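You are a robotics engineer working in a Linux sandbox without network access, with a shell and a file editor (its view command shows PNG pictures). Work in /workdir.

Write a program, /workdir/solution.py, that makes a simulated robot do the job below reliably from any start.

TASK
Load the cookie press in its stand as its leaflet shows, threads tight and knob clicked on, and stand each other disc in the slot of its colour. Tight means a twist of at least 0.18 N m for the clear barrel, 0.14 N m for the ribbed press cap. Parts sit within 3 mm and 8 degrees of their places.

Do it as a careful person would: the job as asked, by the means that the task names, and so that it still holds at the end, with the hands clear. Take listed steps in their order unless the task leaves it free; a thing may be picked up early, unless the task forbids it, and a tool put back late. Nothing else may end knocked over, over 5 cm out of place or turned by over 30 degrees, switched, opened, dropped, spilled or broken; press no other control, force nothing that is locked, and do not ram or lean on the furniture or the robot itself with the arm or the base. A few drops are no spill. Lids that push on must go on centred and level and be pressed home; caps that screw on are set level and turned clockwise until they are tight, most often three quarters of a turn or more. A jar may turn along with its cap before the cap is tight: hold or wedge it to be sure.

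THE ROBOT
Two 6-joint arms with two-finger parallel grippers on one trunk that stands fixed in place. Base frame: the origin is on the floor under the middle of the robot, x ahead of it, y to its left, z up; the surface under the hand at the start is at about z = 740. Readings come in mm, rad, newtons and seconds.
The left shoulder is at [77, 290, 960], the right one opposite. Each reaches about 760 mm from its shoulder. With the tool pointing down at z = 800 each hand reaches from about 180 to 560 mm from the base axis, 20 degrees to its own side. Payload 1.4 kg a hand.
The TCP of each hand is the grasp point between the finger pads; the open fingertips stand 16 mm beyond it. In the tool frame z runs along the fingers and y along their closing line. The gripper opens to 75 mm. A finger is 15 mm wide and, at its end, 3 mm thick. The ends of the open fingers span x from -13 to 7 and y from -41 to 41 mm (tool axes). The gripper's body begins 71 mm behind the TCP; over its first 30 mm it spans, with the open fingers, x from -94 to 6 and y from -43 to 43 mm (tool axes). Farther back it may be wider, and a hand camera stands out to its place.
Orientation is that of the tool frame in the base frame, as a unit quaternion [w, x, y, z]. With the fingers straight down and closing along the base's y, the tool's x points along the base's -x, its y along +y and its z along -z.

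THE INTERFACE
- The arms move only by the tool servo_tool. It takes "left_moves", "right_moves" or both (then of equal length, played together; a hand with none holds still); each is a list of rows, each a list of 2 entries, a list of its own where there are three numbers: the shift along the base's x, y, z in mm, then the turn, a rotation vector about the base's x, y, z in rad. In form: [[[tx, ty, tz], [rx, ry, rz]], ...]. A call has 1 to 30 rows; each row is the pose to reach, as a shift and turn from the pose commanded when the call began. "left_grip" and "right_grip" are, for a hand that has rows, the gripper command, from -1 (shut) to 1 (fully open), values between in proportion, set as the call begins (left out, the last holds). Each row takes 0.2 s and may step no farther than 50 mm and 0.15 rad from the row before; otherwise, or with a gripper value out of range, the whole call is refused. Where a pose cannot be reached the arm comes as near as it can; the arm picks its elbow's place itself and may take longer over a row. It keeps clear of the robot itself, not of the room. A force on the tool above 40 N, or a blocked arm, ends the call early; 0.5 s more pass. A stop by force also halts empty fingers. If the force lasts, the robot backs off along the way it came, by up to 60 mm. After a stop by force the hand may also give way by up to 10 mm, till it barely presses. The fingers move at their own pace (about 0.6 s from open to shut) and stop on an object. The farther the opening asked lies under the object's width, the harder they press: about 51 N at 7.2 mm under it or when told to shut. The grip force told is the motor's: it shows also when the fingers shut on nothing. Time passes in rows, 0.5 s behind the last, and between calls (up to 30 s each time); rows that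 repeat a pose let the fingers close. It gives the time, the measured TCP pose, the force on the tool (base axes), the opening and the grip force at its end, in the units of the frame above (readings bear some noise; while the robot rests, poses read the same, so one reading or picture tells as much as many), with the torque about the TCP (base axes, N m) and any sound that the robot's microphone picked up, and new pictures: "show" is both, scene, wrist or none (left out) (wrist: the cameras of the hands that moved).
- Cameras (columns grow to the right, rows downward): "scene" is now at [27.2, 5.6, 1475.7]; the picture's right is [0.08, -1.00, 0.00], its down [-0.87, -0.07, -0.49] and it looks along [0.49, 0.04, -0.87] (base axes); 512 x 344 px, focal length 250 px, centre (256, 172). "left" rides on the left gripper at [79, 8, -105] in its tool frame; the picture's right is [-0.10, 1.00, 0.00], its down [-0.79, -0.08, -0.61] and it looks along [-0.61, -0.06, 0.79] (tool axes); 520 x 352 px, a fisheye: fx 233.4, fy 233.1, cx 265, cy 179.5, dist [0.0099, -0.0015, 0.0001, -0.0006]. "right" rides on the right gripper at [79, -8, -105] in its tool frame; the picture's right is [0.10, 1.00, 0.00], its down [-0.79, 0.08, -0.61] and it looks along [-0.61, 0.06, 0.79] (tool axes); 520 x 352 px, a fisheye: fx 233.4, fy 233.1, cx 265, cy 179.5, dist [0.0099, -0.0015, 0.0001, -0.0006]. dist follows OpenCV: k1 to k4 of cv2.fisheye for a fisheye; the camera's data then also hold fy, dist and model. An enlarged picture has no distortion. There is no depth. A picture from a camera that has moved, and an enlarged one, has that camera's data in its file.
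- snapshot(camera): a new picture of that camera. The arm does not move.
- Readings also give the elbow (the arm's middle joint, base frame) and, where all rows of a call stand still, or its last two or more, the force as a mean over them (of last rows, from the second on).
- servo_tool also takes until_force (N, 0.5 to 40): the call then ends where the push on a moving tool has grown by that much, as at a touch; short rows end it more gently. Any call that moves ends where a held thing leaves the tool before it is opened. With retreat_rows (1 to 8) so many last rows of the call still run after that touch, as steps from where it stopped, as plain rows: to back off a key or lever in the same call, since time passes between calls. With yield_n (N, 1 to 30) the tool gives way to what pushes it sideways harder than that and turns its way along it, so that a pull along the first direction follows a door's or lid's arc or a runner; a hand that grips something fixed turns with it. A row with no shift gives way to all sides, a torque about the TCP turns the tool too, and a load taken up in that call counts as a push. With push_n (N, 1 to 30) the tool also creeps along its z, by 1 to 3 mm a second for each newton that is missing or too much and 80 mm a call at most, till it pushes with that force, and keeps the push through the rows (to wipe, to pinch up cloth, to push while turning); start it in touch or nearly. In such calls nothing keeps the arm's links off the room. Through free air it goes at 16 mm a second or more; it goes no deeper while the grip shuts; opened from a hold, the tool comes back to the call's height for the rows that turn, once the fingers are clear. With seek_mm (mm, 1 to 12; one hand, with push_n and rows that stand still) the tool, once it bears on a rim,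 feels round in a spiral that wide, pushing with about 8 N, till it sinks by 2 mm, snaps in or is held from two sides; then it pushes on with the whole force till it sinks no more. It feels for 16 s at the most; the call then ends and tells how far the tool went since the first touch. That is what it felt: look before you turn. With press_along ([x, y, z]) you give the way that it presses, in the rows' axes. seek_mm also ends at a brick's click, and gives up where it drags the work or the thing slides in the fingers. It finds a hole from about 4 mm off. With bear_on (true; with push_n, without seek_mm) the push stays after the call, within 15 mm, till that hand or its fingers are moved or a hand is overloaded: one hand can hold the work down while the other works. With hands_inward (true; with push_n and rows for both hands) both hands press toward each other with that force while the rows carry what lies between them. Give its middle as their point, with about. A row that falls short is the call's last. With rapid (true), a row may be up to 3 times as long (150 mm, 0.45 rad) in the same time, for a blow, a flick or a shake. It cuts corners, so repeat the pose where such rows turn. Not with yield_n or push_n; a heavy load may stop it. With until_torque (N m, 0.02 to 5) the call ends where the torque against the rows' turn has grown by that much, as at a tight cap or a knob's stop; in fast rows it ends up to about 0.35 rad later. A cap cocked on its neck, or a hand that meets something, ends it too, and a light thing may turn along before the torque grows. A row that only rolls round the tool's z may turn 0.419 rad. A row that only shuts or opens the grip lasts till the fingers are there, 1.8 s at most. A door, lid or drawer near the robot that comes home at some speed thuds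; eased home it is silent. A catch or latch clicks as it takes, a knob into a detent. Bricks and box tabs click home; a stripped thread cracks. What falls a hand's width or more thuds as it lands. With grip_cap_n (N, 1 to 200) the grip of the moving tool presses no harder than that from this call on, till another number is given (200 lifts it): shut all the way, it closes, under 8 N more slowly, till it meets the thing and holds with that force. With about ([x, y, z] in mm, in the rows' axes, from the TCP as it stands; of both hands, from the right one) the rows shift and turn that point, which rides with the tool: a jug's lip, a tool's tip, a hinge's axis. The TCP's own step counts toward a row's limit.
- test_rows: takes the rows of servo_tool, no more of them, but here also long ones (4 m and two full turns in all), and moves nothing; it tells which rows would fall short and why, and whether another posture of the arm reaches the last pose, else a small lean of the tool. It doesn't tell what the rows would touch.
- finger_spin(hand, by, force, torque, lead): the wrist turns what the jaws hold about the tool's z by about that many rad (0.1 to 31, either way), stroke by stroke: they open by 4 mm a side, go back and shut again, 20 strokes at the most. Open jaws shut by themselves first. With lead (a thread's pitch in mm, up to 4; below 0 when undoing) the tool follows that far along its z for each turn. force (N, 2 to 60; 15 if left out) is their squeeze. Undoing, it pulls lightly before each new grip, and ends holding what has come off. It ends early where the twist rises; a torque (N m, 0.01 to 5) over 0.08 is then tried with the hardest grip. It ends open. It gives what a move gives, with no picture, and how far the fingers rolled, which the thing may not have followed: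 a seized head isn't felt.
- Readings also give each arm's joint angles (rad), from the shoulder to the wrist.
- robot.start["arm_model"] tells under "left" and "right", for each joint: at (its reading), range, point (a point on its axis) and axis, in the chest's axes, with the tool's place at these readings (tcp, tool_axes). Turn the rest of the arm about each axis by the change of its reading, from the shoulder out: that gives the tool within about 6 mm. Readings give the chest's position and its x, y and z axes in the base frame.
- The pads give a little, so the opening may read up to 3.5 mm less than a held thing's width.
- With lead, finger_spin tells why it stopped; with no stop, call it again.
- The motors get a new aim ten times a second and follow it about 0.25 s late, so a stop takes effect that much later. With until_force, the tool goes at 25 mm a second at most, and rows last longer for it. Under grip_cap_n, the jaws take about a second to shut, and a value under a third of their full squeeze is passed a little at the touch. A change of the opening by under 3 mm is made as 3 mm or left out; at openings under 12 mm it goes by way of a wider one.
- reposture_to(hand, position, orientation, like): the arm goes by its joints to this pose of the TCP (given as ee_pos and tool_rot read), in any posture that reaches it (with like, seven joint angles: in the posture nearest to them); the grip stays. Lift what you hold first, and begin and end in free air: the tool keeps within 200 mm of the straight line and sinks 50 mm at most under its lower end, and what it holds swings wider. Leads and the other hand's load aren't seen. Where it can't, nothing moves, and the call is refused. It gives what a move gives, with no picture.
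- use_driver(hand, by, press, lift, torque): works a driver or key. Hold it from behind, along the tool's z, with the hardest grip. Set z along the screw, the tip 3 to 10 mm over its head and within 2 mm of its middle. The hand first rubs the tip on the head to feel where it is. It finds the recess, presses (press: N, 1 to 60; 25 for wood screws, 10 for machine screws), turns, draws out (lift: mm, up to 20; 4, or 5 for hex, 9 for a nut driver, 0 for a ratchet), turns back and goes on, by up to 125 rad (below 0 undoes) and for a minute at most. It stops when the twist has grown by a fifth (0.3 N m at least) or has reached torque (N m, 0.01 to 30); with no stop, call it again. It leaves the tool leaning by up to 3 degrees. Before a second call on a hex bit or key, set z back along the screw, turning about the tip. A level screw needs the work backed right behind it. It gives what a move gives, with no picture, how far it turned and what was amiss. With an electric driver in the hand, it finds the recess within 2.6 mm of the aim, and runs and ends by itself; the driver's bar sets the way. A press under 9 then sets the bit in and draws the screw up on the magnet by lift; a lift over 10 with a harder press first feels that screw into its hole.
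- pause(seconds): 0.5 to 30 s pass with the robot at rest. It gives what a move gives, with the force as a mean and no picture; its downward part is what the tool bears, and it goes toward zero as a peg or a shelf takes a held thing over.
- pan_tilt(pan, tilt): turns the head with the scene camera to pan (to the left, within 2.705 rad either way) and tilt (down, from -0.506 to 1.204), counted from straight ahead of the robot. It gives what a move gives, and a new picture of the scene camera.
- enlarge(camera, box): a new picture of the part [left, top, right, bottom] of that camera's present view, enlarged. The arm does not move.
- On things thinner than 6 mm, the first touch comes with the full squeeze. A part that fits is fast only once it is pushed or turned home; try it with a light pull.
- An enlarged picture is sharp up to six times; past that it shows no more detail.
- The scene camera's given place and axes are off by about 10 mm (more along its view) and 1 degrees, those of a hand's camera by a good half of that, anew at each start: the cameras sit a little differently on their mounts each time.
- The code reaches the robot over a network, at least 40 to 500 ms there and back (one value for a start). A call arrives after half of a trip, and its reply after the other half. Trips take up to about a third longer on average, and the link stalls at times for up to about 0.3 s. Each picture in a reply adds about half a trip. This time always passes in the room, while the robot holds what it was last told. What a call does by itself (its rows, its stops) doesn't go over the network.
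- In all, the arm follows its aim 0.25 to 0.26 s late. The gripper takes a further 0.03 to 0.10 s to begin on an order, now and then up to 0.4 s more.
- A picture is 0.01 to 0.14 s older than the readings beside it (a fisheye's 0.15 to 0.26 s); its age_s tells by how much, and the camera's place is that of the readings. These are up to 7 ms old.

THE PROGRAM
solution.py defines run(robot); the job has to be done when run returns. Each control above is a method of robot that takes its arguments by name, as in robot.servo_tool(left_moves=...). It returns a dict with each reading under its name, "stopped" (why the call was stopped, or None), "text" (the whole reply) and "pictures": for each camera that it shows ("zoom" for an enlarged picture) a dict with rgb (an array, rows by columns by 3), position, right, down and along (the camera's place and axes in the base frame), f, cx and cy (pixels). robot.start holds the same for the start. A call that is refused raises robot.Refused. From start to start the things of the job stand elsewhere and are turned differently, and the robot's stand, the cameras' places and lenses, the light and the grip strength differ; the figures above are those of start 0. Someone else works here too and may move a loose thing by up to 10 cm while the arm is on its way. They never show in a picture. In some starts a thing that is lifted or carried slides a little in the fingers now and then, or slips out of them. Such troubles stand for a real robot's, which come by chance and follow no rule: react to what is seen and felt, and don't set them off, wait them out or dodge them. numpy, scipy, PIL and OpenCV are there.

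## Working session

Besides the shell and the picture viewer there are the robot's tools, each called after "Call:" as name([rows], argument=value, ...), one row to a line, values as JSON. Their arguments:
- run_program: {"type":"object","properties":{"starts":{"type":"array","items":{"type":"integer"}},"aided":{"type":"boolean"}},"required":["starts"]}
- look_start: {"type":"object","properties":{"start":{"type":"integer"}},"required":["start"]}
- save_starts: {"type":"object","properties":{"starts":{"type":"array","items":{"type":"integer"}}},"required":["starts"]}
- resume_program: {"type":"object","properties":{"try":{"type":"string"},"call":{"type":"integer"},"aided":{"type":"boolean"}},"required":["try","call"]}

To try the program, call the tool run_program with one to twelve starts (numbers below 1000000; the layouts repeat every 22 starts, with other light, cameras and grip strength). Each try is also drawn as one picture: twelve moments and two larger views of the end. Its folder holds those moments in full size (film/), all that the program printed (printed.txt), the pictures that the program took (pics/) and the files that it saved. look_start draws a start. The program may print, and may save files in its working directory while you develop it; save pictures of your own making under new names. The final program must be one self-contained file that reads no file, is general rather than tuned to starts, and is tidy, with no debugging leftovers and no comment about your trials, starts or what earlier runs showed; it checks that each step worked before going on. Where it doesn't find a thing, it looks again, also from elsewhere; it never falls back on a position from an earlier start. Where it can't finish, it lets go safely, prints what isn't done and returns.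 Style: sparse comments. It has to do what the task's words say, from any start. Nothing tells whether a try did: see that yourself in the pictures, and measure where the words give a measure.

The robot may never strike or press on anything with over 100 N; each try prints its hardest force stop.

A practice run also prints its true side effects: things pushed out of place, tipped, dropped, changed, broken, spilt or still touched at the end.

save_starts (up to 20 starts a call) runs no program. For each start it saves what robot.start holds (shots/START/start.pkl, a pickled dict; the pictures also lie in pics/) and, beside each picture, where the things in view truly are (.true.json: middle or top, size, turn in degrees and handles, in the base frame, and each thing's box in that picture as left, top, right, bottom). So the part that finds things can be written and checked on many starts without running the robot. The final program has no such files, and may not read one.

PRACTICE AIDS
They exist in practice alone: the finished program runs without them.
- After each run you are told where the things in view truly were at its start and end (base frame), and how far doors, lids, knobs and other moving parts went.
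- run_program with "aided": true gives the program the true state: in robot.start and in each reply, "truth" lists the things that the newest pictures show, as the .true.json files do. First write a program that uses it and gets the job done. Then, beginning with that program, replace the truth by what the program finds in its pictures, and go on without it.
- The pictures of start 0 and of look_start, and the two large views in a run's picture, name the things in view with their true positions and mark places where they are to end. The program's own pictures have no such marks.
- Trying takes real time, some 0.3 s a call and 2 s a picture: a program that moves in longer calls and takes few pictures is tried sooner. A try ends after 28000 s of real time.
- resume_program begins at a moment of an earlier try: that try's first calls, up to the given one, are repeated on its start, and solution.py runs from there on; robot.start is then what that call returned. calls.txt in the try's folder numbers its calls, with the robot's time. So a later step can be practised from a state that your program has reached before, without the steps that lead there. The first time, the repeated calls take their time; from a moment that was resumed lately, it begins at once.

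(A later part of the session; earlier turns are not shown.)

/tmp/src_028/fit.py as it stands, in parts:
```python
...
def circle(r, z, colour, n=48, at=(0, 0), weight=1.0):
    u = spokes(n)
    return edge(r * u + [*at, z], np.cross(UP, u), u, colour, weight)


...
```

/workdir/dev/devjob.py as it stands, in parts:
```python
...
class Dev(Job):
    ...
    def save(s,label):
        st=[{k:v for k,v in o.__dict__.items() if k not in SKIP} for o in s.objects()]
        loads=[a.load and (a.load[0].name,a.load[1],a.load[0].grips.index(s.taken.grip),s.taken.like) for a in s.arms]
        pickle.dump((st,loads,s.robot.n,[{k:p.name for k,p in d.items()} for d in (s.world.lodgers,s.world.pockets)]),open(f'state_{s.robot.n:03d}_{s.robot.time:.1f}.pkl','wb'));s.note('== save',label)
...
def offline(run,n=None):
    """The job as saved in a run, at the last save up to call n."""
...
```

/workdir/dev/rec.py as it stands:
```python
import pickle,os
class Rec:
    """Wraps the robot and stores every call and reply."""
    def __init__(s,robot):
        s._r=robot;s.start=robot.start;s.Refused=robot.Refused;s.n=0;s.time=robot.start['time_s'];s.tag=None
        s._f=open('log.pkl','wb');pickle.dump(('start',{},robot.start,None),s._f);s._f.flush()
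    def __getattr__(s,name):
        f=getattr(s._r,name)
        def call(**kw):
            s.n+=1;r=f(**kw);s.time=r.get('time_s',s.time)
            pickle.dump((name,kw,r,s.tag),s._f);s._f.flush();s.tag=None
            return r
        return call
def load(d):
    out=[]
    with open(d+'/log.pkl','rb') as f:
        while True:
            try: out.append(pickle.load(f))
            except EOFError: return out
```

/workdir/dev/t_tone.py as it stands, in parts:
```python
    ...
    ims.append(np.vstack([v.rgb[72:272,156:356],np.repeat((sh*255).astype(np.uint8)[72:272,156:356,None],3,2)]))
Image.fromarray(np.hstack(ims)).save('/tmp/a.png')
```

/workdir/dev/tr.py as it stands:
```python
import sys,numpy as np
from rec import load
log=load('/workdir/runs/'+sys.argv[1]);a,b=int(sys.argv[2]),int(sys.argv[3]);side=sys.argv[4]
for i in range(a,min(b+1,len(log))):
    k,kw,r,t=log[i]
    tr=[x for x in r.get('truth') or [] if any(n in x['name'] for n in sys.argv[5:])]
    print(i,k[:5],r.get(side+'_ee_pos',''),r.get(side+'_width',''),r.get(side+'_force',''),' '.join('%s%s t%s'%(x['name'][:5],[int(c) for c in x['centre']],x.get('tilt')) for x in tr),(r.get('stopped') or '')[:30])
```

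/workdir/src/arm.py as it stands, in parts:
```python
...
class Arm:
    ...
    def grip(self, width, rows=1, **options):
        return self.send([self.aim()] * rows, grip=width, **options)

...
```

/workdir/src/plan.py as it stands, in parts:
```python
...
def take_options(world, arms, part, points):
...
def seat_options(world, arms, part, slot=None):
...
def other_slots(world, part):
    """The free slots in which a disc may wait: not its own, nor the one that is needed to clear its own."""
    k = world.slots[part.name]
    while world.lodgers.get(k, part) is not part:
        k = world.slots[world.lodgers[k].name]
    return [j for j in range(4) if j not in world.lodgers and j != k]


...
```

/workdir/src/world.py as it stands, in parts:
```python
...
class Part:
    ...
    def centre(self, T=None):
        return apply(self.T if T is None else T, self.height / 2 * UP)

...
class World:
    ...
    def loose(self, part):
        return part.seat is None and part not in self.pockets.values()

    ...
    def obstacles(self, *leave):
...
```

```bash
cd /workdir && . dev/env; python3 dev/tr.py 036_start83 160 240 left barrel ring | awk 'NF>9' | cut -c1-170 | head -30; ls runs/036_start83/fits | awk -F_ '$1>=162 && $1<=240'; sed -n 1,354p src/arm.py
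```

```text
160 enlar    nozzl[398, 50, 772] t0 clear[294, 237, 764] t90 
161 servo [305.1, 230.8, 874.6] 75.0 [6.2, -3.9, -0.7] nozzl[398, 50, 772] t0 clear[294, 237, 764] t90 
162 enlar    nozzl[398, 50, 772] t0 clear[294, 237, 764] t90 
163 enlar    nozzl[398, 50, 772] t0 clear[294, 237, 764] t90 
164 enlar    nozzl[398, 50, 772] t0 clear[294, 237, 764] t90 
165 servo [314.1, 229.5, 826.2] 67.0 [-5.0, 0.6, 0.6] nozzl[398, 50, 772] t0 clear[294, 237, 764] t90 
166 enlar    nozzl[398, 50, 772] t0 clear[294, 237, 764] t90 
167 servo [311.2, 233.2, 808.5] 67.0 [-0.1, -0.4, 2.3] nozzl[398, 50, 772] t0 clear[294, 237, 764] t90 
168 servo [310.4, 232.6, 767.0] 67.0 [-1.1, 0.4, 1.5] nozzl[398, 50, 772] t0 clear[294, 237, 764] t90 
169 servo [310.9, 233.1, 767.5] 67.0 [-3.6, 0.2, 1.4] nozzl[398, 50, 772] t0 clear[294, 237, 764] t90 
170 servo [311.0, 233.0, 767.6] 47.4 [-0.7, 0.2, 0.3] nozzl[398, 50, 772] t0 clear[294, 239, 764] t90 
171 servo [314.2, 232.7, 827.1] 47.4 [1.8, -0.4, -2.8] nozzl[398, 50, 772] t0 clear[297, 238, 822] t90 
172 servo [456.3, 256.6, 837.3] 47.4 [0.0, 0.1, 2.1] nozzl[398, 50, 772] t0 clear[464, 256, 809] t2 
173 enlar    nozzl[398, 50, 772] t0 clear[464, 256, 809] t2 
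174 servo [461.2, 255.1, 818.3] 47.4 [-1.8, 1.4, 2.6] nozzl[398, 50, 772] t0 clear[468, 257, 789] t2 
175 servo [466.2, 254.2, 815.6] 47.4 [-0.2, 0.8, 4.6] nozzl[398, 50, 772] t0 clear[474, 256, 788] t0 
176 servo [466.7, 255.8, 816.5] 47.4 [0.8, -0.3, 1.1] nozzl[398, 50, 772] t0 clear[474, 256, 788] t0 
177 servo [466.7, 255.4, 816.5] 67.3 [0.1, 0.1, 0.6] nozzl[398, 50, 772] t0 clear[474, 256, 787] t0 
178 servo [468.9, 254.7, 880.3] 67.3 [0.7, 0.5, -2.7] nozzl[398, 50, 772] t0 clear[474, 256, 787] t0 
179 servo [471.2, 258.2, 875.0] 67.3 [0.5, -0.4, 1.9] nozzl[398, 50, 772] t0 clear[474, 256, 787] t0 
180 enlar    nozzl[398, 50, 772] t0 clear[474, 256, 787] t0 
181 servo [473.0, 255.9, 857.4] 67.3 [1.0, 0.8, 1.7] nozzl[398, 50, 772] t0 clear[474, 256, 787] t0 
182 servo [472.3, 252.9, 857.1] 67.3 [-2.3, 1.4, 0.9] nozzl[398, 50, 772] t0 clear[474, 256, 787] t0 
183 servo [473.1, 254.4, 826.5] 67.3 [0.5, 0.8, 1.6] nozzl[398, 50, 772] t0 clear[474, 256, 787] t0 
184 servo [471.8, 255.2, 826.8] 67.3 [-6.9, 1.6, -0.5] nozzl[398, 50, 772] t0 clear[474, 256, 787] t0 
185 servo [472.8, 254.3, 827.1] 45.7 [1.9, -0.7, -0.7] nozzl[398, 50, 772] t0 clear[474, 255, 788] t0 
186 servo [472.6, 255.1, 877.0] 45.7 [-0.7, 0.0, -2.9] nozzl[398, 50, 772] t0 clear[474, 255, 837] t0 
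187 servo [392.1, 45.5, 896.7] 45.7 [-1.7, 1.4, -0.6] nozzl[398, 50, 772] t0 clear[397, 51, 857] t0 
188 enlar    nozzl[398, 50, 772] t0 clear[397, 51, 857] t0 
189 servo [395.2, 44.7, 875.6] 45.7 [4.6, -4.1, 0.1] nozzl[398, 50, 772] t0 clear[398, 49, 835] t1 
162_47_clear_barrel.jpg
166_48_clear_barrel.jpg
173_49_held_clear_barrel.jpg
180_50_clear_barrel.jpg
188_51_held_clear_barrel.jpg
188_52_stand.jpg
190_53_held_clear_barrel.jpg
190_54_stand.jpg
239_55_stand.jpg
239_56_seated_clear_barrel.jpg
from shape import *

TABLE = 740.0
LOW = np.array([-2.3, -1.45, -1.5, -3.05, -1.48, -2.03])
HIGH = np.array([2.3, 2.0, 1.42, -0.06, 1.48, 2.03])
SAG = np.array([0.0, 0.0003, 0.002, 0.009, 0.009, 0.0])
STIFFNESS = np.array([80.0, 80, 80, 10, 10, 10])
DRAG = np.array([0, 1.5, 0, 0, 0, 0]) / 1000
PRESLIDE = np.array([6.0, 4, 4, 5, 4, 6]) / 1000
PLAY = np.array([1.5, 3.0, 3.0, 6.0, 4.0, 4.0]) / 1000
PLAY_SPAN = np.array([0.05, 0.35, 0.35, 0.3, 0.15, 0.1])
JOLT = np.array([1.5, 1.5, 1.5, 3.5, 3.5, 4.0]) / 1000
BACKLASH = 0.0023
WRIST_BEARS = 1.7


class Trouble(Exception):
    """A step didn't come out as it should."""


def gravity(side, q):
    T, points, axes = fk(side, q)
    masses = [(1.0, (points[1] + points[2]) / 2, 2), (0.9, (points[2] + points[3]) / 2, 3), (0.4, points[3], 4),
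              (0.35, points[4], 5), (0.75, points[4] + 70 * T[:3, 2], 6)]
    lever = np.array([sum(m * (c - points[j]) for m, c, k in masses if j < k) for j in range(6)])
    return 9.81e-3 * (np.cross(UP, lever) * axes).sum(1)


def jacobian(side, q):
    T, points, axes = fk(side, q)
    return np.vstack([np.cross(axes, T[:3, 3] - points).T, axes.T])


def pressing(side, q, force):
    """The lead of the joints that presses the tool down; what the wrist can't bear becomes a push outward."""
    J = jacobian(side, q)[:3] / 1000
    down, outward = -force * J[2], np.array([np.cos(q[0]), np.sin(q[0]), 0]) @ J
    excess = max(down[3] - WRIST_BEARS, 0)
    return (down + excess * outward / max(-outward[3], 0.1)) / STIFFNESS


def lifted(T, h):
    return pose(h * UP) @ T


def blend(A, B, t):
    return nudge(A, t * between(A, B))


class Belief:
    """Kalman filter over the errors of both arms and of the head camera, and over the stand's place."""
    ARM = {'left': 0, 'right': 18}
    HEAD, STAND = slice(36, 42), slice(42, 48)

    def __init__(self):
        arm = np.r_[np.radians([1.2, 0.8, 1.2, 2.5, 2.5, 2.5]), PLAY, 1, 1, 1, np.radians([0.4] * 3)]
        self.x = np.zeros(48)
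        self.P = np.diag(np.r_[arm, arm, 10, 10, 14, np.radians([1.2] * 3), np.zeros(6)]**2)
        self.stand0 = None

    def stand(self, x=None):
        return nudge(self.stand0, (self.x if x is None else x)[self.STAND])

    def reset_stand(self, T):
        self.stand0 = T
        self.x[self.STAND] = 0
        self.P[self.STAND] = self.P[:, self.STAND] = 0
        self.P[self.STAND, self.STAND] = spread(30, 0.5, 0.05, 10)

    def loosen_stand(self, mm, degrees):
        self.P[self.STAND, self.STAND] += spread(mm, 0, 0, degrees)

    def travelled(self, side, dq):
        """Play in the joints is forgotten as they move."""
        i = self.ARM[side] + np.arange(6, 12)
        keep = np.exp(-np.abs(dq) / PLAY_SPAN)
        self.x[i] *= keep
        self.P[i] *= keep[:, None]
        self.P[:, i] *= keep
        self.P[i, i] += (1 - keep**2) * PLAY**2

    def touched(self, side):
        """A contact may push the joints through their play."""
        i = self.ARM[side] + np.arange(6, 12)
        self.P[i, i] += JOLT**2

    def sight(self, camera, place, own):
        """Prepares a sighting of a part at place(x), unsure by own. Gives its covariance and the update."""
        x0 = np.r_[self.x, np.zeros(6)]
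        P = np.zeros((54, 54))
        P[:48, :48], P[48:, 48:] = self.P, own
        now = camera(x0)

        def linear(x):
            def seen(y):
                return now @ inv(camera(y)) @ nudge(place(y), y[48:])
            T = seen(x)
            return T, np.array([between(T, seen(x + d)) for d in 1e-4 * np.eye(54)]).T * 1e4

        H0 = linear(x0)[1]
        ray = np.r_[(place(x0) - now)[:3, 3], 0, 0, 0]
        floor = spread(0.1, 0.1, 0.08, 0.05) + np.outer(ray, ray) * (1.5e-5 * np.linalg.norm(ray))**2
        S0 = H0 @ P @ H0.T + floor

        def update(fix):
            x = x0
            for _ in range(3):
                T, H = linear(x)
                S = H @ P @ H.T + floor
                K = P @ H.T @ np.linalg.inv(S)
                x = x0 + K @ (between(T, fix.T) + H @ (x - x0))
            gained = np.linalg.inv(fix.cov) - np.linalg.inv(S0)
            after = P - K @ (S - np.linalg.inv(np.linalg.inv(S) + gained)) @ K.T
            self.x, self.P = x[:48], (after + after.T)[:48, :48] / 2
            return nudge(place(x), x[48:])
        return S0, update


class Arm:
    """One arm, moved and read in true coordinates."""

    def __init__(self, robot, side, belief):
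        self.robot, self.side, self.belief = robot, side, belief
        self.sign = 1 if side == 'left' else -1
        self.aside = np.array([self.sign * 1.2, -0.25, 0.3, -0.12, 0, 0])
        self.q = self.command = None
        self.trail = [0.0]
        self.take(robot.start)
        self.lens = View(robot.start['pictures'][side])
        self.mount = inv(self.read) @ self.lens.T
        self.lag = np.array([1, -1])[:, None] * np.array([7, 4, 10, 9, 7, 6]) / 1000
        self.way = np.zeros(6)
        self.load = self.palette = None
        self.parked = False

    def take(self, reply):
        w, *xyz = reply[self.side + '_tool_rot']
        self.read = pose(reply[self.side + '_ee_pos'], Rotation.from_quat([*xyz, w]).as_matrix())
        a = np.delete(reply[self.side + '_joint angles'], 2) - np.pi / 2 * np.array([0, 0, 1, 1, 1, 0])
        q = a * [-self.sign, 1, 1, 1, self.sign, self.sign]
        J = jacobian(self.side, q)[:3]
        q = q + J.T @ np.linalg.solve(J @ J.T + 200**2 * np.eye(3), self.read[:3, 3] - fk(self.side, q)[0][:3, 3])
        if self.q is not None:
            motor, q[0] = q[0], self.q[0]
            for back in self.trail:
                q[0] = np.clip(q[0], motor + back - BACKLASH, motor + back + BACKLASH)
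            self.trail = [0.0]
            self.belief.travelled(self.side, q - self.q)
        self.q, self.width, self.reply = q, reply[self.side + '_width'], reply
        self.bend = SAG * gravity(self.side, q)
        return reply

    def errors(self, x=None):
        e = (self.belief.x if x is None else x)[Belief.ARM[self.side]:][:18]
        return e[:6] + e[6:12], pose(e[12:15], rot(e[15:]))

    def tool(self, x=None):
        offset, end = self.errors(x)
        return fk(self.side, self.q + self.bend + offset)[0] @ end

    def camera(self, x=None):
        return self.tool(x) @ self.mount

    def tool_at(self, q, rough=False):
        offset, end = self.errors()
        return fk(self.side, q + (self.bend if rough else SAG * gravity(self.side, q)) + offset)[0] @ end

    def joints(self, T, rough=False):
        """Joint readings that put the tool truly at T, and the reach left over in mm."""
        offset, end = self.errors()
        q, spare = ik(self.side, T @ inv(end), 2.0)
        return q - offset - (self.bend if rough else SAG * gravity(self.side, q - offset)), spare

    def to_read(self, direction):
        return fk(self.side, self.q)[0][:3, :3] @ self.tool()[:3, :3].T @ direction

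    def sync(self):
        """Makes the commanded pose known again."""
        T = fk(self.side, self.q)[0]
        x, y, z, w = Rotation.from_matrix(T[:3, :3]).as_quat()
        like = np.insert(self.q * [-self.sign, 1, 1, 1, self.sign, self.sign]
                         + np.pi / 2 * np.array([0, 0, 1, 1, 1, 0]), 2, 0)
        try:
            self.take(self.robot.reposture_to(hand=self.side, position=T[:3, 3].tolist(),
                                              orientation=[float(a) for a in (w, x, y, z)], like=like.tolist()))
        except self.robot.Refused:
            pass
        self.command = T

    def aim(self):
        if self.command is None:
            self.sync()
        return self.command

    def send(self, poses, grip=None, **options):
        chain = [self.aim()]
        for T in poses:
            step = between(chain[-1], T)
            n = int(max(np.linalg.norm(step[:3]) / 48, np.linalg.norm(step[3:]) / 0.145)) + 1
            chain += [blend(chain[-1], T, k / n) for k in range(1, n + 1)]
        if grip is not None:
            options[self.side + '_grip'] = float(np.clip(grip / 37.5 - 1, -1, 1))
        for i in range(1, len(chain), 30):
            rows = [between(chain[i - 1], T).reshape(2, 3).tolist() for T in chain[i:i + 30]]
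            reply = self.take(self.robot.servo_tool(**{self.side + '_moves': rows}, **options))
            if reply['stopped'] or 'out of reach' in reply['text']:
                self.command = None
                return reply
        self.command = chain[-1]
        return reply

    def band(self, q):
        """How far each joint's command must lead it, up or down, before it slides."""
        return self.lag + np.array([[1], [-1]]) * DRAG * np.abs(gravity(self.side, q))

    def follow(self, path, hold=0, free=True, press=0.0, insist=False, **options):
        """Runs through joint readings, one a row, leading each joint by the lag that its friction causes."""
        lead, last, origin, poses = ik(self.side, self.aim())[0] - self.q, self.q, self.q, []
        if np.abs(lead).max() > 0.15:
            lead = np.zeros(6)
        for q, force in zip(path, np.broadcast_to(press, len(path))):
            high, low = self.band(q)
            change = (q - last) * (high - low) / PRESLIDE
            if insist:
                high, low = np.maximum(high, lead), np.minimum(low, lead)
            lead = np.clip(lead + change, low, high)
            self.way = np.clip(self.way + (q - last) / 0.006, -1, 1)
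            poses.append(fk(self.side, np.clip(q + lead + pressing(self.side, q, force), LOW - 0.02, HIGH + 0.02))[0])
            last = q
        self.trail = [q[0] - last[0] for q in path[-30:]]
        reply = self.send(poses + poses[-1:] * hold, **options)
        if free and hold and not np.any(press) and self.command is not None:
            for j in np.flatnonzero((np.abs(self.q - origin) > 0.008) & (np.abs(self.way) > 0.99)):
                self.lag[int(self.way[j] < 0), j] += 0.35 * np.clip(last[j] - self.q[j], -0.01, 0.01)
            self.lag[0] = np.maximum(self.lag[0], self.lag[1] + 0.002)
        return reply

    def relax(self):
        """Takes the strain off the joints, so that they don't creep on."""
        return self.send([fk(self.side, self.q + self.lag.mean(0))[0]])

    def straight(self, goals, step=12.0, turn=0.06):
        """Joint readings along straight lines through true poses."""
        path, last = [], self.tool()
        for T in goals:
            d = between(last, T)
            n = int(max(np.linalg.norm(d[:3]) / step, np.linalg.norm(d[3:]) / turn)) + 1
            path += [self.joints(blend(last, T, k / n))[0] for k in range(1, n + 1)]
            last = T
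        return path

    def go(self, *goals, step=12.0, turn=0.06, **options):
        self.aim()
        return self.follow(self.straight(goals, step, turn), **options)

    def swing(self, stops, pace=1.0, **options):
        """Through joint readings by the joints, easing in and out."""
        self.aim()
        fine = [self.q]
        for q in stops:
            fine += list(np.linspace(fine[-1], q, 21)[1:])
        poses = [fk(self.side, q)[0] for q in fine]
        steps = np.array([between(a, b) for a, b in zip(poses, poses[1:])])
        cost = np.r_[0, np.cumsum(np.maximum(np.linalg.norm(steps[:, :3], axis=1) / 40,
                                             np.linalg.norm(steps[:, 3:], axis=1) / 0.13) + 1e-6)] / pace
        n = int(cost[-1]) + 2
        ease = np.minimum(np.minimum(np.arange(n) + 1, n - np.arange(n)) / 2, 1)
        at = np.cumsum(ease) / ease.sum() * cost[-1]
        return self.follow(np.array([np.interp(at, cost, a) for a in np.array(fine).T]).T, **options)

    def dipped(self, point, z):
        """The joint readings at which the shoulder alone has brought a point of the tool to height z."""
        q = self.q.copy()
        for _ in range(3):
            p = apply(self.tool_at(q), point)
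            _, places, axes = fk(self.side, q)
            q[1] += (z - p[2]) / np.cross(axes[1], p - places[1])[2]
        return q

    def poised(self, T, h):
        """The pose from which the shoulder alone lowers the tool by h, to T."""
        q = self.joints(T)[0]
        q[1] += h / jacobian(self.side, q)[2, 1]
        return self.tool_at(q)

    def trim(self, point, goal, within, tries, dipping=False):
        """Brings a point of the tool over the goal, or onto the arc that dips to it, by the joints that stick least."""
        for left in range(tries, -1, -1):
            q = self.dipped(point, goal[2]) if dipping else self.q
            p = apply(self.tool_at(q), point)
            d = (goal - p)[:2]
            if np.linalg.norm(d) <= within or not left:
                return np.linalg.norm(d)
            _, places, axes = fk(self.side, q)
            dq = np.zeros(6)
            dq[[0, 3]] = np.linalg.lstsq(np.cross(axes, p - places)[[0, 3], :2].T, d, rcond=0.1)[0]
            self.follow([self.q + dq], hold=1, free=False, insist=True)

    def dip(self, point, z):
        """Lowers by the shoulder alone, whose arc stays true however it sticks and slips."""
        q = self.dipped(point, z)
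        rows = int(abs(q[1] - self.q[1]) / 0.007) + 2
        return self.follow(np.linspace(self.q, q, rows)[1:], hold=2, free=False, insist=True)

    def grip(self, width, rows=1, **options):
        return self.send([self.aim()] * rows, grip=width, **options)

    def view(self, picture):
        return View(picture, self.camera())

    def wide(self):
        return self.view(self.robot.snapshot(camera=self.side)['pictures'][self.side])

    def close_up(self, points, least=90):
        """An enlarged picture that holds these points of the base frame."""
        self.lens.T = self.camera()
        uv = self.lens.px(np.atleast_2d(points))
        half = np.clip(np.ptp(uv, axis=0).max() / 2 + 10, least / 2, 140)
        middle = np.clip((uv.min(0) + uv.max(0)) / 2, half, [self.lens.w - half, self.lens.h - half])
        box = np.r_[middle - half, middle + half].round().tolist()
        return self.view(self.robot.enlarge(camera=self.side, box=box)['pictures']['zoom'])

    def blocks(self):
        return placed(self.tool(), finger_blocks(self.width))

    def find_fingers(self):
        """Finds the fingers in the hand's own picture, which tells where its camera truly sits."""
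        shape, tool = finger_shape(self.width), self.tool()
        view = self.close_up(apply(tool, [[0, -55, -25], [0, 55, -25], [0, 0, 35]]))
        starts = [s for depth in (-12, -6, 0, 6, 12)
                  for s in slide(shape, view, pose(depth * view.T[:3, 2]) @ tool, 16, keep=1)]
        fixes = [refine(shape, [view], T, spread(6, 6, 0.6, 0.6), reaches=(3, 2, 1, 0.6, 0.4, 0.4), guess=tool)
                 for _, T in sorted(starts, key=lambda s: -s[0])[:3]]
        best = max(fixes, key=lambda f: f.count)
        if best.support > 0.7:
            self.mount = inv(best.T) @ view.T
        return best.support > 0.7


def search(shape, view, T, prior, blocks=(), radius=None, others=(), plain=False, rough=False):
    """Fits a part that may be some way off its expected pose T, or off one of the others."""
    radius = radius or float(np.clip(3 * np.sqrt(np.linalg.eigvalsh(prior[:3, :3])[-1]), 7, 60))
    ray = view.rays([view.w / 2, view.h / 2])
    deep = np.sqrt(ray @ prior[:3, :3] @ ray)
    starts = sorted((s for S in (T, *others) for k in ((0, -1.3, 1.3) if deep > 1.5 else (0,))
                     for s in slide(shape, view, pose(k * deep * ray) @ S, radius, blocks, 2, plain)), key=lambda s: -s[0])
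    reaches = [r for r in (6, 4, 2.5) if r < radius / 3] + ([3, 2.5] if rough else [1.8, 1.8, 1.2, 0.8, 0.5, 0.5])
    fixes = [refine(shape, [view], S, prior, blocks, reaches, T, plain)
             for score, S in starts[:4] if score > 0.7 * starts[0][0]]
    return max(fixes, key=lambda f: f.count, default=Fix(T, prior, 0.0, 0, 9.0))


def swivelled(T, about, degrees):
    return [pose(about, rz(np.radians(a))) @ pose(-about) @ T for a in degrees]
```

```bash
cd /workdir && . dev/env; python3 dev/tr.py 036_start83 195 240 left barrel | cut -c1-130 | awk 'NR<12 || NR%4==0'; python3 dev/tr.py 036_start83 306 312 left barrel | cut -c1-130;  python3 dev/tr.py 036_start83 394 400 left barrel | cut -c1-130; grep -h ' down ' runs/03[46]_*/notes.txt >/dev/null; for d in runs/03[46]_*; do awk -v d=$d '/plan clear barrel/{b=1} /plan (dough|press|piston|star|fish|heart|shell|palm)/{b=0} b&&/ dipped /{dp=$0} b&&/ pressed /{p=$0} b&&/ stroke /&&p{print substr(d,6),dp,"|",p,"|",$4,$5,$6; p=""}' $d/notes.txt; done | sed -E 's/\[[-0-9.]+, [^]]*\]//g' | cut -c1-190; ls runs/036_start83/film
```

```text
195 servo [393.8, 45.6, 875.0] 45.7 [-6.1, 5.0, -2.6] clear[398, 49, 835] t0 
196 servo [397.0, 45.0, 875.4] 45.7 [-0.9, 0.0, -1.4] clear[400, 49, 835] t1 
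197 servo [397.5, 44.3, 869.6] 45.7 [-3.5, 2.2, 2.2] clear[401, 48, 830] t1 
198 servo [397.7, 44.1, 869.5] 45.7 [5.2, -4.5, 8.5] clear[401, 48, 830] t1 
199 servo [397.4, 44.2, 869.2] 45.7 [-2.8, 2.6, 5.8] clear[401, 48, 830] t1 
200 servo [396.6, 52.1, 870.8] 45.7 [5.0, -5.2, 4.2] clear[398, 57, 830] t2 
201 servo [396.4, 51.6, 871.1] 60.9 [0.4, -1.5, 1.3] clear[398, 53, 830] t7 
202 servo [399.4, 43.6, 873.0] 60.7 [9.2, -6.3, 0.1] clear[399, -7, 797] t104 
203 servo [399.9, 43.6, 872.9] 0.0 [-0.8, 0.6, -0.6] clear[399, -7, 797] t104 
204 servo [391.9, 50.0, 860.6] 0.0 [5.5, -4.2, 0.4] clear[399, -7, 797] t104 
205 servo [392.3, 50.1, 860.4] 0.0 [7.4, -7.4, -0.5] clear[399, -7, 797] t104 
206 servo [391.1, 49.1, 859.4] 60.9 [0.0, 0.8, -0.5] clear[399, -7, 797] t104 
210 servo [392.2, 50.7, 858.8] 0.0 [4.1, -3.9, -0.3] clear[399, -7, 797] t104 
214 servo [391.4, 50.9, 856.6] 0.0 [0.6, -0.4, -0.9] clear[399, -7, 797] t104 
218 servo [400.9, 43.4, 866.7] 0.0 [2.3, -1.5, -1.2] clear[399, -7, 797] t104 
222 servo [399.4, 43.2, 865.3] 60.5 [9.2, -5.8, -0.2] clear[399, -7, 797] t104 
226 servo [390.9, 50.1, 852.7] 60.5 [-0.5, 0.7, -2.1] clear[399, -7, 797] t104 
230 servo [391.8, 50.9, 853.6] 0.0 [5.3, -3.4, 0.8] clear[399, -7, 797] t104 
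234 servo [391.6, 49.7, 853.1] 0.0 [4.4, -4.0, 1.0] clear[399, -7, 797] t104 
238 servo [391.5, 52.5, 933.6] 74.6 [0.9, -2.1, -1.2] clear[399, -7, 797] t104 
306 servo [394.5, 47.7, 869.4] 46.9 [-1.7, 1.1, 0.9] clear[398, 51, 829] t180 
307 servo [395.2, 45.2, 861.7] 46.9 [0.4, 0.6, 0.9] clear[399, 50, 821] t180 
308 servo [395.4, 44.4, 860.3] 46.9 [8.0, -5.6, 2.4] clear[399, 50, 819] t180 
309 servo [397.6, 46.7, 860.9] 46.9 [1.1, -1.1, 3.1] clear[399, 50, 819] t180 
310 servo [397.2, 45.9, 861.2] 61.0 [1.1, -0.6, -0.4] clear[398, 50, 819] t180 
311 servo [398.3, 43.0, 864.1] 61.0 [5.4, -4.3, 0.4] clear[398, 50, 819] t180 
312 servo [398.5, 43.0, 864.0] 46.2 [2.4, -1.1, -0.2] clear[400, 50, 820] t179 
394 servo [386.6, 48.9, 874.8] 46.8 [-2.2, 1.9, 2.2] clear[396, 51, 827] t3 
395 servo [391.6, 47.5, 873.2] 46.8 [-5.9, 3.5, 3.5] clear[399, 50, 825] t0 
396 servo [391.2, 47.9, 872.9] 46.8 [-3.8, 1.4, 4.3] clear[399, 50, 825] t0 
397 servo [398.7, 52.8, 867.2] 46.8 [-6.0, 1.0, 1.1] clear[399, 50, 825] t0 
398 servo [398.9, 53.1, 867.4] 60.9 [3.0, -0.2, -0.4] clear[398, 50, 825] t0 
399 servo [390.0, 40.5, 862.6] 60.9 [0.1, 1.3, -1.0] clear[398, 50, 825] t0 
400 servo [389.6, 40.0, 863.0] 46.1 [-2.0, 5.2, -0.5] clear[398, 50, 825] t0 
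034_start23  93   139 dipped [-0.2 0.2 -4.3|-0.2 -0.1 0.1]  |  95   142 pressed [-0.6 0.5 6.0|-0.1 -0.0 0.1]  [] | [-1.3 -0.3 5.2|0.1
034_start35 120   208 dipped [-1.5 -0.1 -5.7|0.4 0.5 0.1]  | 122   210 pressed [0.1 0.6 5.1|-0.0 0.1 0.1]  [] | [-1.0 -1.8 5.0|-0.5
034_start38 101   181 dipped [-2.1 1.9 -2.2|0.2 0.4 -0.4]  | 103   184 pressed [-1.2 -0.1 4.7|-0.1 0.1 0.0]  [] | [-1.4 -1.6 5.0|-0.5
034_start39 167   302 dipped [-1.9 2.1 -2.4|0.6 0.7 -0.1]  | 169   305 pressed [-1.8 1.5 8.4|0.3 0.6 -0.0]  [] | [-1.2 -0.4 4.9|-0.3
034_start41 171   281 dipped [-1.3 0.1 -3.3|-0.3 -0.1 0.2]  | 173   283 pressed [-0.2 0.3 3.9|0.0 -0.2 -0.1]  [] | [-2.1 -0.8 4.1|-0.5
034_start43 105   162 dipped [-0.5 0.5 -6.9|0.2 0.2 -0.2]  | 107   164 pressed [-0.3 0.1 3.9|0.1 0.2 -0.0]  [] | [-1.5 -0.7 5.0|-0.4
034_start45  99   144 dipped [-0.4 0.5 -3.6|-0.2 0.2 0.0]  | 101   146 pressed [0.0 -0.2 6.3|-0.0 -0.1 -0.1]  [] | [-1.0 -0.8 5.5|0.2
034_start64 126   211 dipped [-0.5 -0.6 -6.8|-0.0 0.2 0.3]  | 128   214 pressed [-0.5 -0.9 4.2|-0.1 0.1 -0.0]  [] | [-1.4 -2.4 4.1|-0.4
034_start76 148   228 dipped [-0.5 -0.2 -6.3|0.3 0.1 -0.7]  | 150   230 pressed [-1.0 -0.9 4.5|0.1 0.2 -0.2]  [] | [-2.0 -2.4 4.7|-0.5
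034_start77 168   256 dipped [-0.9 3.2 -5.7|-1.2 -0.3 -0.3]  | 170   258 pressed [-0.1 2.1 2.0|0.3 0.0 0.4]  [] | [0.9 0.5 0.5|0.2
034_start78 127   215 dipped [0.8 0.2 -10.7|0.4 0.4 -0.0]  | 129   217 pressed [0.9 0.4 -0.4|-0.2 -0.2 0.0]  [] | [-0.3 -1.2 -0.4|-0.4
034_start79 119   194 dipped [-1.5 0.6 -5.6|0.4 0.4 0.0]  | 121   197 pressed [-0.6 0.3 5.1|-0.1 0.2 -0.1]  [] | [-0.4 -1.9 5.1|-0.4
036_start80 107   171 dipped [0.1 0.7 -6.1|0.1 0.2 0.1]  | 109   174 pressed [0.5 1.0 4.7|0.1 -0.0 0.1]  [] | [-1.1 -1.8 4.8|-0.3
036_start81 149   248 dipped [-1.2 0.7 -6.4|0.2 0.3 -0.4]  | 151   250 pressed [-0.5 0.6 4.4|0.2 0.1 -0.3]  [] | [-1.7 -1.6 4.3|-0.5
036_start82 129   232 dipped [0.5 0.2 -6.1|0.2 0.3 -0.2]  | 131   234 pressed [0.2 0.2 5.2|-0.1 0.0 -0.1]  [] | [-2.8 -0.5 5.5|-0.4
036_start83 197   297 dipped [1.7 -1.2 -2.6|-0.5 -0.5 -0.1]  | 199   300 pressed [1.6 -1.2 8.6|-0.5 -0.5 -0.0]  [] | [-1.5 7.4 10.1|0.9
036_start83 306   586 dipped [-0.4 1.5 -3.9|0.0 0.2 -0.1]  | 308   589 pressed [1.4 -0.5 -1.6|-0.0 -0.1 0.1]  [] | [-1.4 -0.6 -1.3|-0.1
036_start83 394   844 dipped [-2.9 1.4 -4.0|-0.4 -1.4 0.1]  | 396   847 pressed [0.8 -0.8 5.5|-0.4 -0.5 -0.1]  [] | [-2.4 -0.6 4.8|-0.8
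036_start84 115   207 dipped [0.2 -0.3 -6.0|0.2 0.0 0.2]  | 117   210 pressed [-0.2 -0.1 4.8|-0.1 -0.1 -0.1]  [] | [-3.4 -0.8 4.7|-0.6
036_start85 156   311 dipped [0.0 -0.5 -6.0|0.2 -0.0 0.3]  | 158   314 pressed [0.1 -0.4 4.6|0.1 -0.1 0.0]  [] | [-1.3 -0.5 4.2|-0.3
036_start86 113   183 dipped [-0.6 -0.6 -7.2|-0.1 0.4 -0.0]  | 115   186 pressed [-0.7 -0.3 4.0|-0.1 0.3 -0.0]  [] | [-2.2 -0.3 4.1|-0.3
036_start87  98   159 dipped [-0.4 0.6 -6.6|0.3 0.6 0.0]  | 100   162 pressed [-0.4 1.0 4.9|0.1 0.0 0.0]  [] | [-1.5 -0.5 5.3|0.1
036_start88 301   496 dipped [-0.8 0.1 -6.1|-0.3 -0.0 -0.0]  | 303   498 pressed [-0.7 -0.3 4.2|-0.0 0.1 0.1]  [] | [-2.2 -0.6 4.3|-0.5
036_start90 105   196 dipped [0.4 -0.3 -5.1|0.3 0.1 0.1]  | 107   200 pressed [-0.5 0.8 5.7|0.3 -0.2 0.1]  [] | [-1.1 -0.7 5.7|-0.4
036_start91 165   273 dipped [0.8 -0.2 -6.1|-0.2 0.2 0.0]  | 167   276 pressed [0.2 0.0 5.0|-0.2 -0.0 0.0]  [] | [-2.3 -1.0 4.7|-0.4
036_start92 160   240 dipped [-1.9 0.7 -5.9|0.1 0.9 0.4]  | 162   242 pressed [-0.5 0.7 5.0|-0.1 -0.2 0.1]  [] | [0.5 0.3 4.8|0.1
00_0s.png
01_53s.png
02_87s.png
03_141s.png
04_200s.png
05_312s.png
06_438s.png
07_650s.png
08_738s.png
09_930s.png
10_1086s.png
11_1295s.png
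```

```bash
cd /workdir && . dev/env; grep -h ' ends ' runs/0[23]*/notes.txt | awk '{printf "%s ",$4}'; echo; for d in runs/03[46]_*; do awk -v d=$d '/plan press cap/{b=1} /plan (dough|clear|piston|star|fish|heart|shell|palm)/{b=0} b&&/ dipped /{dp=$4" "$5" "$6} b&&/ pressed /{p=$4" "$5" "$6} b&&/ stroke /&&p{print substr(d,6),dp,"|",p,"|",$4,$5,$6; p=""}' $d/notes.txt; done | cut -c1-120; cut -c1-200 runs/036_start88/notes.txt | awk '$1>=205 && $1<=245' | grep -v 'stand sup';  cut -c1-200 runs/036_start91/notes.txt | awk '$1>=380 && $1<=400' | grep -v 'stand sup'
```

```text
1.60 nan 2.30 nan 1.00 2.90 2.30 2.20 nan nan -0.77 0.56 -0.84 1.39 1.50 0.74 -0.29 0.98 0.48 -0.04 -0.73 0.19 0.96 1.00 -0.57 0.00 0.29 -1.14 1.02 1.74 -0.91 0.15 -0.47 -1.00 0.47 -0.88 0.74 -0.89 -0.60 -0.79 1.30 -1.59 -0.46 0.47 0.95 0.41 0.00 -0.37 0.04 0.35 0.31 -0.58 -1.16 0.22 0.17 -0.73 -0.67 
034_start23 [-2.5 0.8 -11.6|0.3 | [-0.3 0.1 3.9|0.0 | [-0.7 -0.9 4.1|-0.2
034_start35 [-0.4 1.5 -8.9|0.5 | [0.4 0.0 4.6|0.1 | [-0.2 -0.8 4.0|-0.3
034_start38 [-1.5 1.2 -11.9|-0.4 | [0.1 1.2 4.4|0.2 | [0.4 -0.7 5.2|-0.5
034_start39 [0.3 0.5 -7.6|0.1 | [0.4 0.4 4.2|0.2 | [1.1 -1.6 4.4|-0.1
034_start41 [-2.0 -1.8 -8.7|-0.4 | [0.0 -0.1 3.9|0.1 | [-1.5 -0.6 3.2|-0.5
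034_start43 [-0.4 -1.0 -10.1|-0.2 | [-0.5 -0.0 4.4|0.2 | [0.3 -2.1 4.6|0.7
034_start45 [-2.1 -0.6 -4.1|0.3 | [-0.5 -0.9 4.8|-0.0 | [-1.1 -1.7 4.7|0.0
034_start64 [-1.1 -0.4 -7.1|-0.3 | [0.3 -0.1 4.6|0.1 | [-1.4 -1.6 4.3|-0.5
034_start76 [-0.5 0.2 -7.5|0.1 | [-0.3 -0.6 4.3|0.2 | [-2.4 -1.5 4.2|-0.2
034_start77 [-0.4 -0.4 -9.5|-0.6 | [-0.4 0.6 4.3|0.0 | [-0.6 -1.2 4.0|-0.1
034_start79 [2.9 -1.8 -7.3|-0.4 | [0.0 -0.1 4.4|-0.2 | [-0.2 -1.4 4.1|-0.7
036_start80 [-0.5 -0.8 -10.1|-0.7 | [1.6 0.8 4.8|0.2 | [-0.3 0.1 5.1|-0.7
036_start81 [-0.3 1.2 -8.8|0.5 | [-0.6 0.4 4.6|-0.3 | [-1.7 -0.9 3.4|-0.4
036_start82 [-2.1 -1.4 -11.1|-1.1 | [0.5 0.6 5.0|0.2 | [-0.2 -1.2 5.3|-0.3
036_start83 [0.1 -1.0 -10.0|-0.6 | [0.7 0.1 4.0|0.3 | [0.1 -0.7 4.3|-0.5
036_start84 [-0.1 0.0 -9.7|-0.3 | [-0.8 -0.3 4.0|-0.0 | [-1.1 0.7 4.4|-0.0
036_start85 [-1.8 -0.1 -12.7|-0.7 | [-0.5 0.6 4.1|-0.1 | [-0.7 -0.7 3.3|-0.3
036_start86 [-1.9 -0.5 -11.7|-0.3 | [0.7 -0.0 3.3|0.1 | [-0.7 -1.6 3.5|-0.3
036_start87 [0.1 -0.4 -13.0|-1.1 | [-0.7 0.7 5.2|0.2 | [0.1 -0.7 4.7|0.1
036_start88 [-2.1 -1.0 -10.0|-0.8 | [0.2 0.8 4.4|0.2 | [-1.3 -0.2 3.7|-0.4
036_start90 [-0.7 -0.9 -11.1|-0.4 | [0.3 0.9 4.3|0.2 | [-0.5 -0.5 4.5|-0.1
036_start91 [-1.8 1.3 -10.2|0.7 | [0.8 -0.7 4.7|-0.2 | [-0.3 -0.8 3.9|-0.3
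036_start92 [-1.2 -0.1 -9.1|0.1 | [0.3 0.0 3.9|-0.0 | [0.4 -1.9 3.5|-0.5
207   319 at grasp [-0.8 -0.1 -0.3|-0.1 0.1 0.1]
208   321 gripped 2.40 17.10 [-1.0 0.2 -0.1|-0.0 0.1 -0.1]
217   332 poised [-0.1 0.1 1.3|0.6 -0.4 -0.0]
218   334 dipped [-1.5 -0.3 -5.8|0.4 0.3 -0.1] [0.4, -0.1, 1.0]
219   336 down [0.5 -0.4 -0.2|-0.0 0.0 -0.1] [-1.7, -0.8, 0.9] []
220   337 pressed [0.7 0.2 -0.5|-0.1 -0.2 0.1] [4.6, 1.8, 4.0] []
224   341 seated fish disc sup 0.72/38 [-0.6 0.1 -0.7|-0.0 0.0 0.2]
224   341 == save shell disc
224   341 TROUBLE no way to take the shell disc to its place
229   350 survey {'clear barrel': [541, 240, 764, 90], 'dough log': [582, -226, 765, 0], 'piston': [324, -226, 779, 0], 'press cap': [302, -130, 748, 0], 'palm knob': [538, -135, 754, 0], 'star disc':
229   350 == save shell disc
229   350 TROUBLE no way to take the shell disc to its place
232   355 survey {'clear barrel': [541, 240, 764, 90], 'dough log': [582, -226, 765, 0], 'piston': [324, -226, 779, 0], 'press cap': [302, -130, 748, 0], 'palm knob': [538, -135, 754, 0], 'star disc':
232   355 == save shell disc
232   355 plan shell disc left side -38 5.53 2.49 None [[0.0, 412.6], [0.0, 266.3], [1.0, 758.0]]
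234   366 holder sup 0.65/51 [1.1 4.2 -0.7|-0.1 -0.1 0.8]
234   366 hue [2.0, 0.2]
241   376 at grasp [0.7 -0.0 0.2|0.1 0.1 0.1]
242   379 gripped 46.60 12.80 [0.4 -0.2 0.0|0.0 0.2 0.0]
245   385 held shell disc sup 1.00/77 [0.1 -1.4 -0.3|-0.0 -0.0 0.0]
381   703 poised [1.0 -1.8 6.2|-0.5 -0.5 0.0]
382   705 dipped [-2.7 1.1 -9.8|0.6 0.3 -0.1] [-5.7, 5.1, 2.4]
383   706 down [-1.2 -0.5 -0.4|-0.2 -0.3 -0.2] [1.6, -3.2, 2.9] []
384   708 pressed [-0.8 0.6 -1.2|-0.1 -0.1 -0.1] [-3.9, 3.3, 1.7] []
388   712 seated shell disc sup 0.97/28 [-0.2 0.2 -1.4|-0.3 0.1 0.3]
388   712 == save shell disc
388   712 == save fish disc
388   712 TROUBLE no way to take the fish disc to its place
393   724 survey {}
393   724 == save fish disc
393   724 plan fish disc right faces 0 0.93 0.19 None None
395   733 holder sup 0.92/110 [-0.0 -3.6 -0.5|-0.1 -0.3 -0.4]
395   733 hue [-0.9, 0.0]
```

```bash
cd /workdir && . dev/env; cat > /tmp/t.py <<'E'
from devjob import *
import matplotlib;matplotlib.use('Agg');import matplotlib.pyplot as plt
fig,ax=plt.subplots(2,2,figsize=(13,13))
for a,(run,n,name) in zip(ax.flat,(('036_start88',224,'shell disc'),('036_start88',232,'shell disc'),('036_start91',388,'fish disc'),('036_start91',393,'fish disc'))):
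    j,log=offline(run,n);w=j.world;p=w.parts[name]
    pts=w.obstacles(p)
    here=take_options(w,j.arms,p,pts);there=seat_options(w,j.arms,p)
    print(run,n,p.centre().round(),w.loose(p),{k:v.name for k,v in w.lodgers.items()},other_slots(w,p))
    for t in (here,there): print('  ',[(o.arm.side[0],o.grip.kind,o.grip.tilt,round(o.cost,1)) for o in t.values()])
    m=pts[:,0]>170
    s=a.scatter(-pts[m,1],pts[m,0],c=pts[m,2],s=4,vmin=740,vmax=900);a.plot(-p.centre()[1],p.centre()[0],'r+');a.set_aspect(1);a.set_xlim(-500,500);a.set_title(f'{run} {n}')
plt.tight_layout();plt.savefig('/tmp/a.png',dpi=70)
E
python3 /tmp/t.py
```

```text
Traceback (most recent call last):
  File "/tmp/t.py", line 2, in <module>
    import matplotlib;matplotlib.use('Agg');import matplotlib.pyplot as plt
    ^^^^^^^^^^^^^^^^^
ModuleNotFoundError: No module named 'matplotlib'
```

View /tmp/a.png

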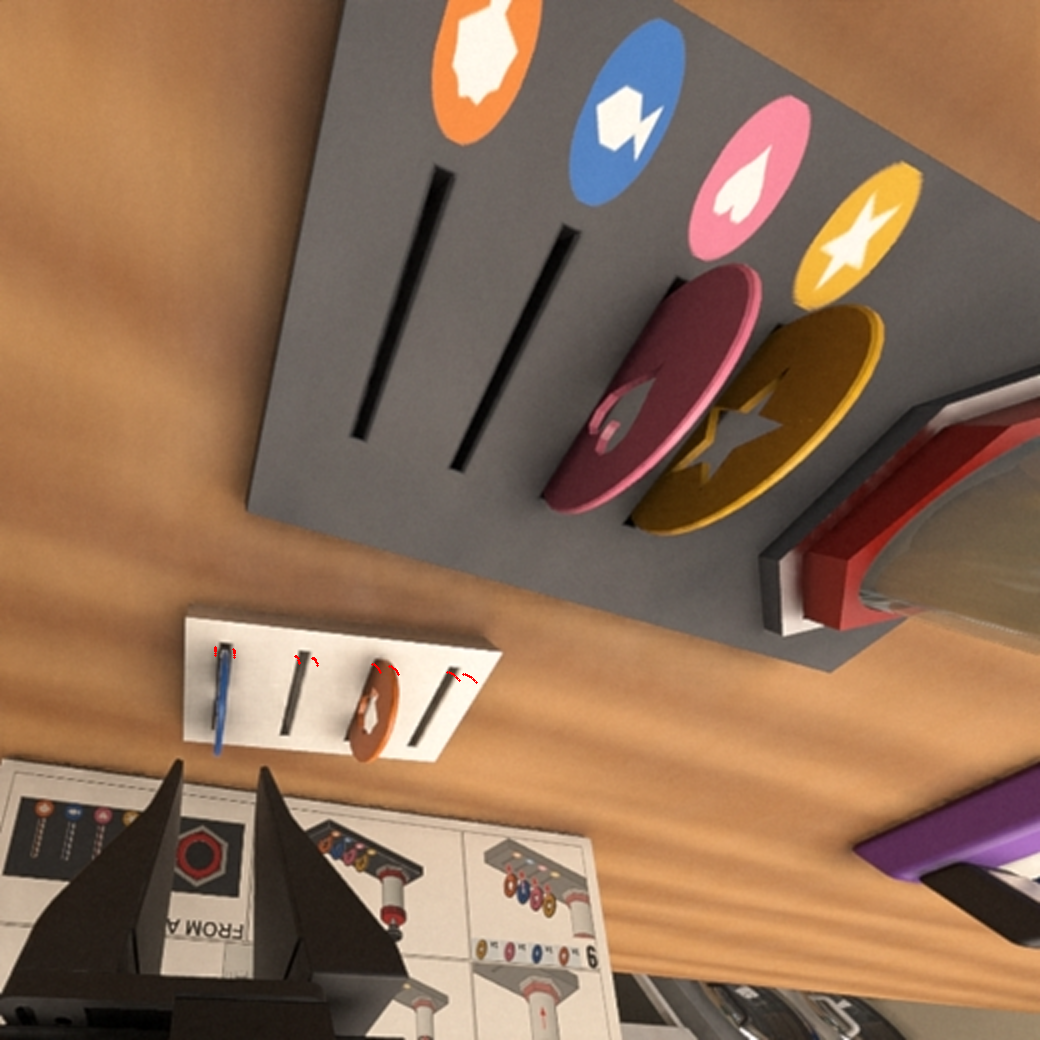

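```bash
cd /workdir && . dev/env; cat > dev/t_map.py <<'E'
from devjob import *
ims=[]
for arg in sys.argv[1:]:
    run,n,name=arg.split(':');j,log=offline(run,int(n));w=j.world;p=[q for q in w.parts.values() if name in q.name][0]
    pts=w.obstacles(p)
    here=take_options(w,j.arms,p,pts);there=seat_options(w,j.arms,p)
    print(run,n,p.centre().round(),w.loose(p),{k:v.name[:5] for k,v in w.lodgers.items()},p.name in HUES and other_slots(w,p))
    for t in (here,there): print('  ',[f'{o.arm.side[0]} {o.grip.kind} {o.grip.tilt} {o.cost:.1f}' for o in t.values()])
    im=np.full((400,500,3),255,np.uint8)
    for x,y,z in pts[np.argsort(pts[:,2])]:
        c=cv2.applyColorMap(np.uint8([[np.clip((z-740)*1.6,0,255)]]),cv2.COLORMAP_JET)[0,0,::-1].tolist()
        cv2.circle(im,(int(250-y/2),int(470-x/2)),1,c,-1)
    x,y,_=p.centre();cv2.drawMarker(im,(int(250-y/2),int(470-x/2)),(255,0,255));cv2.putText(im,arg,(5,15),0,.5,(0,0,0));ims.append(im)
ims+=[ims[0]*0]*(len(ims)%2)
Image.fromarray(np.vstack([np.hstack(ims[i:i+2]) for i in range(0,len(ims),2)])).save('/tmp/a.png')
E
python3 dev/t_map.py 036_start88:224:shell 036_start88:232:shell 036_start91:388:fish 036_start91:393:fish
```

```text
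036_start88 224 [ 554.   14.  769.] False {3: 'star ', 2: 'heart', 0: 'fish '} []
   ['l faces 0 0.5', 'l side -60 5.8', 'l side -52 4.5', 'l side -45 5.2', 'l side -38 5.5', 'r faces 0 0.0']
   ['l faces 0 2.7', 'l side -52 7.1', 'l side -45 5.2', 'r faces 0 0.1', 'r side -90 1.5', 'r side -75 1.8', 'r side -60 2.4', 'r side -52 2.9', 'r side -45 3.5', 'r side -38 3.4', 'r side 38 5.0', 'r side 45 3.3', 'r side 52 2.9', 'r side 60 2.1', 'r side 75 1.6', 'r above 38 6.3', 'r above 44 4.1']
036_start88 232 [ 554.   14.  769.] False {3: 'star ', 2: 'heart', 0: 'fish '} []
   ['l faces 0 0.5', 'l side -60 5.8', 'l side -52 4.5', 'l side -45 5.2', 'l side -38 5.5', 'r faces 0 0.0']
   ['l faces 0 2.8', 'l side -52 7.1', 'l side -45 5.2', 'r faces 0 0.1', 'r side -90 1.5', 'r side -75 1.8', 'r side -60 2.4', 'r side -52 2.9', 'r side -45 3.5', 'r side -38 3.4', 'r side 38 5.0', 'r side 45 3.3', 'r side 52 2.9', 'r side 60 2.1', 'r side 75 1.6', 'r above 38 6.3', 'r above 44 4.1']
036_start91 388 [590.  -7. 768.] False {np.int64(1): 'heart', np.int64(0): 'star ', np.int64(3): 'shell'} []
   ['r above 44 12.4']
   ['l faces 0 0.1', 'l side -90 2.1', 'l side -75 5.9', 'l side 75 5.1', 'r faces 0 0.2', 'r side -90 1.1', 'r side -75 1.0', 'r side -60 1.6', 'r side -52 2.1', 'r side -45 2.8', 'r side -38 2.2', 'r side 75 6.9']
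036_start91 393 [590.  -7. 768.] False {np.int64(1): 'heart', np.int64(0): 'star ', np.int64(3): 'shell'} []
   ['l faces 0 1.5', 'r faces 0 0.9', 'r side -38 8.8', 'r side 45 11.6', 'r side 52 12.0', 'r above 44 12.4']
   ['l faces 0 0.1', 'l side -90 2.1', 'l side -75 5.9', 'l side 75 5.1', 'r faces 0 0.2', 'r side -90 1.1', 'r side -75 1.0', 'r side -60 1.6', 'r side -52 2.1', 'r side -45 2.8', 'r side -38 2.2', 'r side 75 6.9']
```

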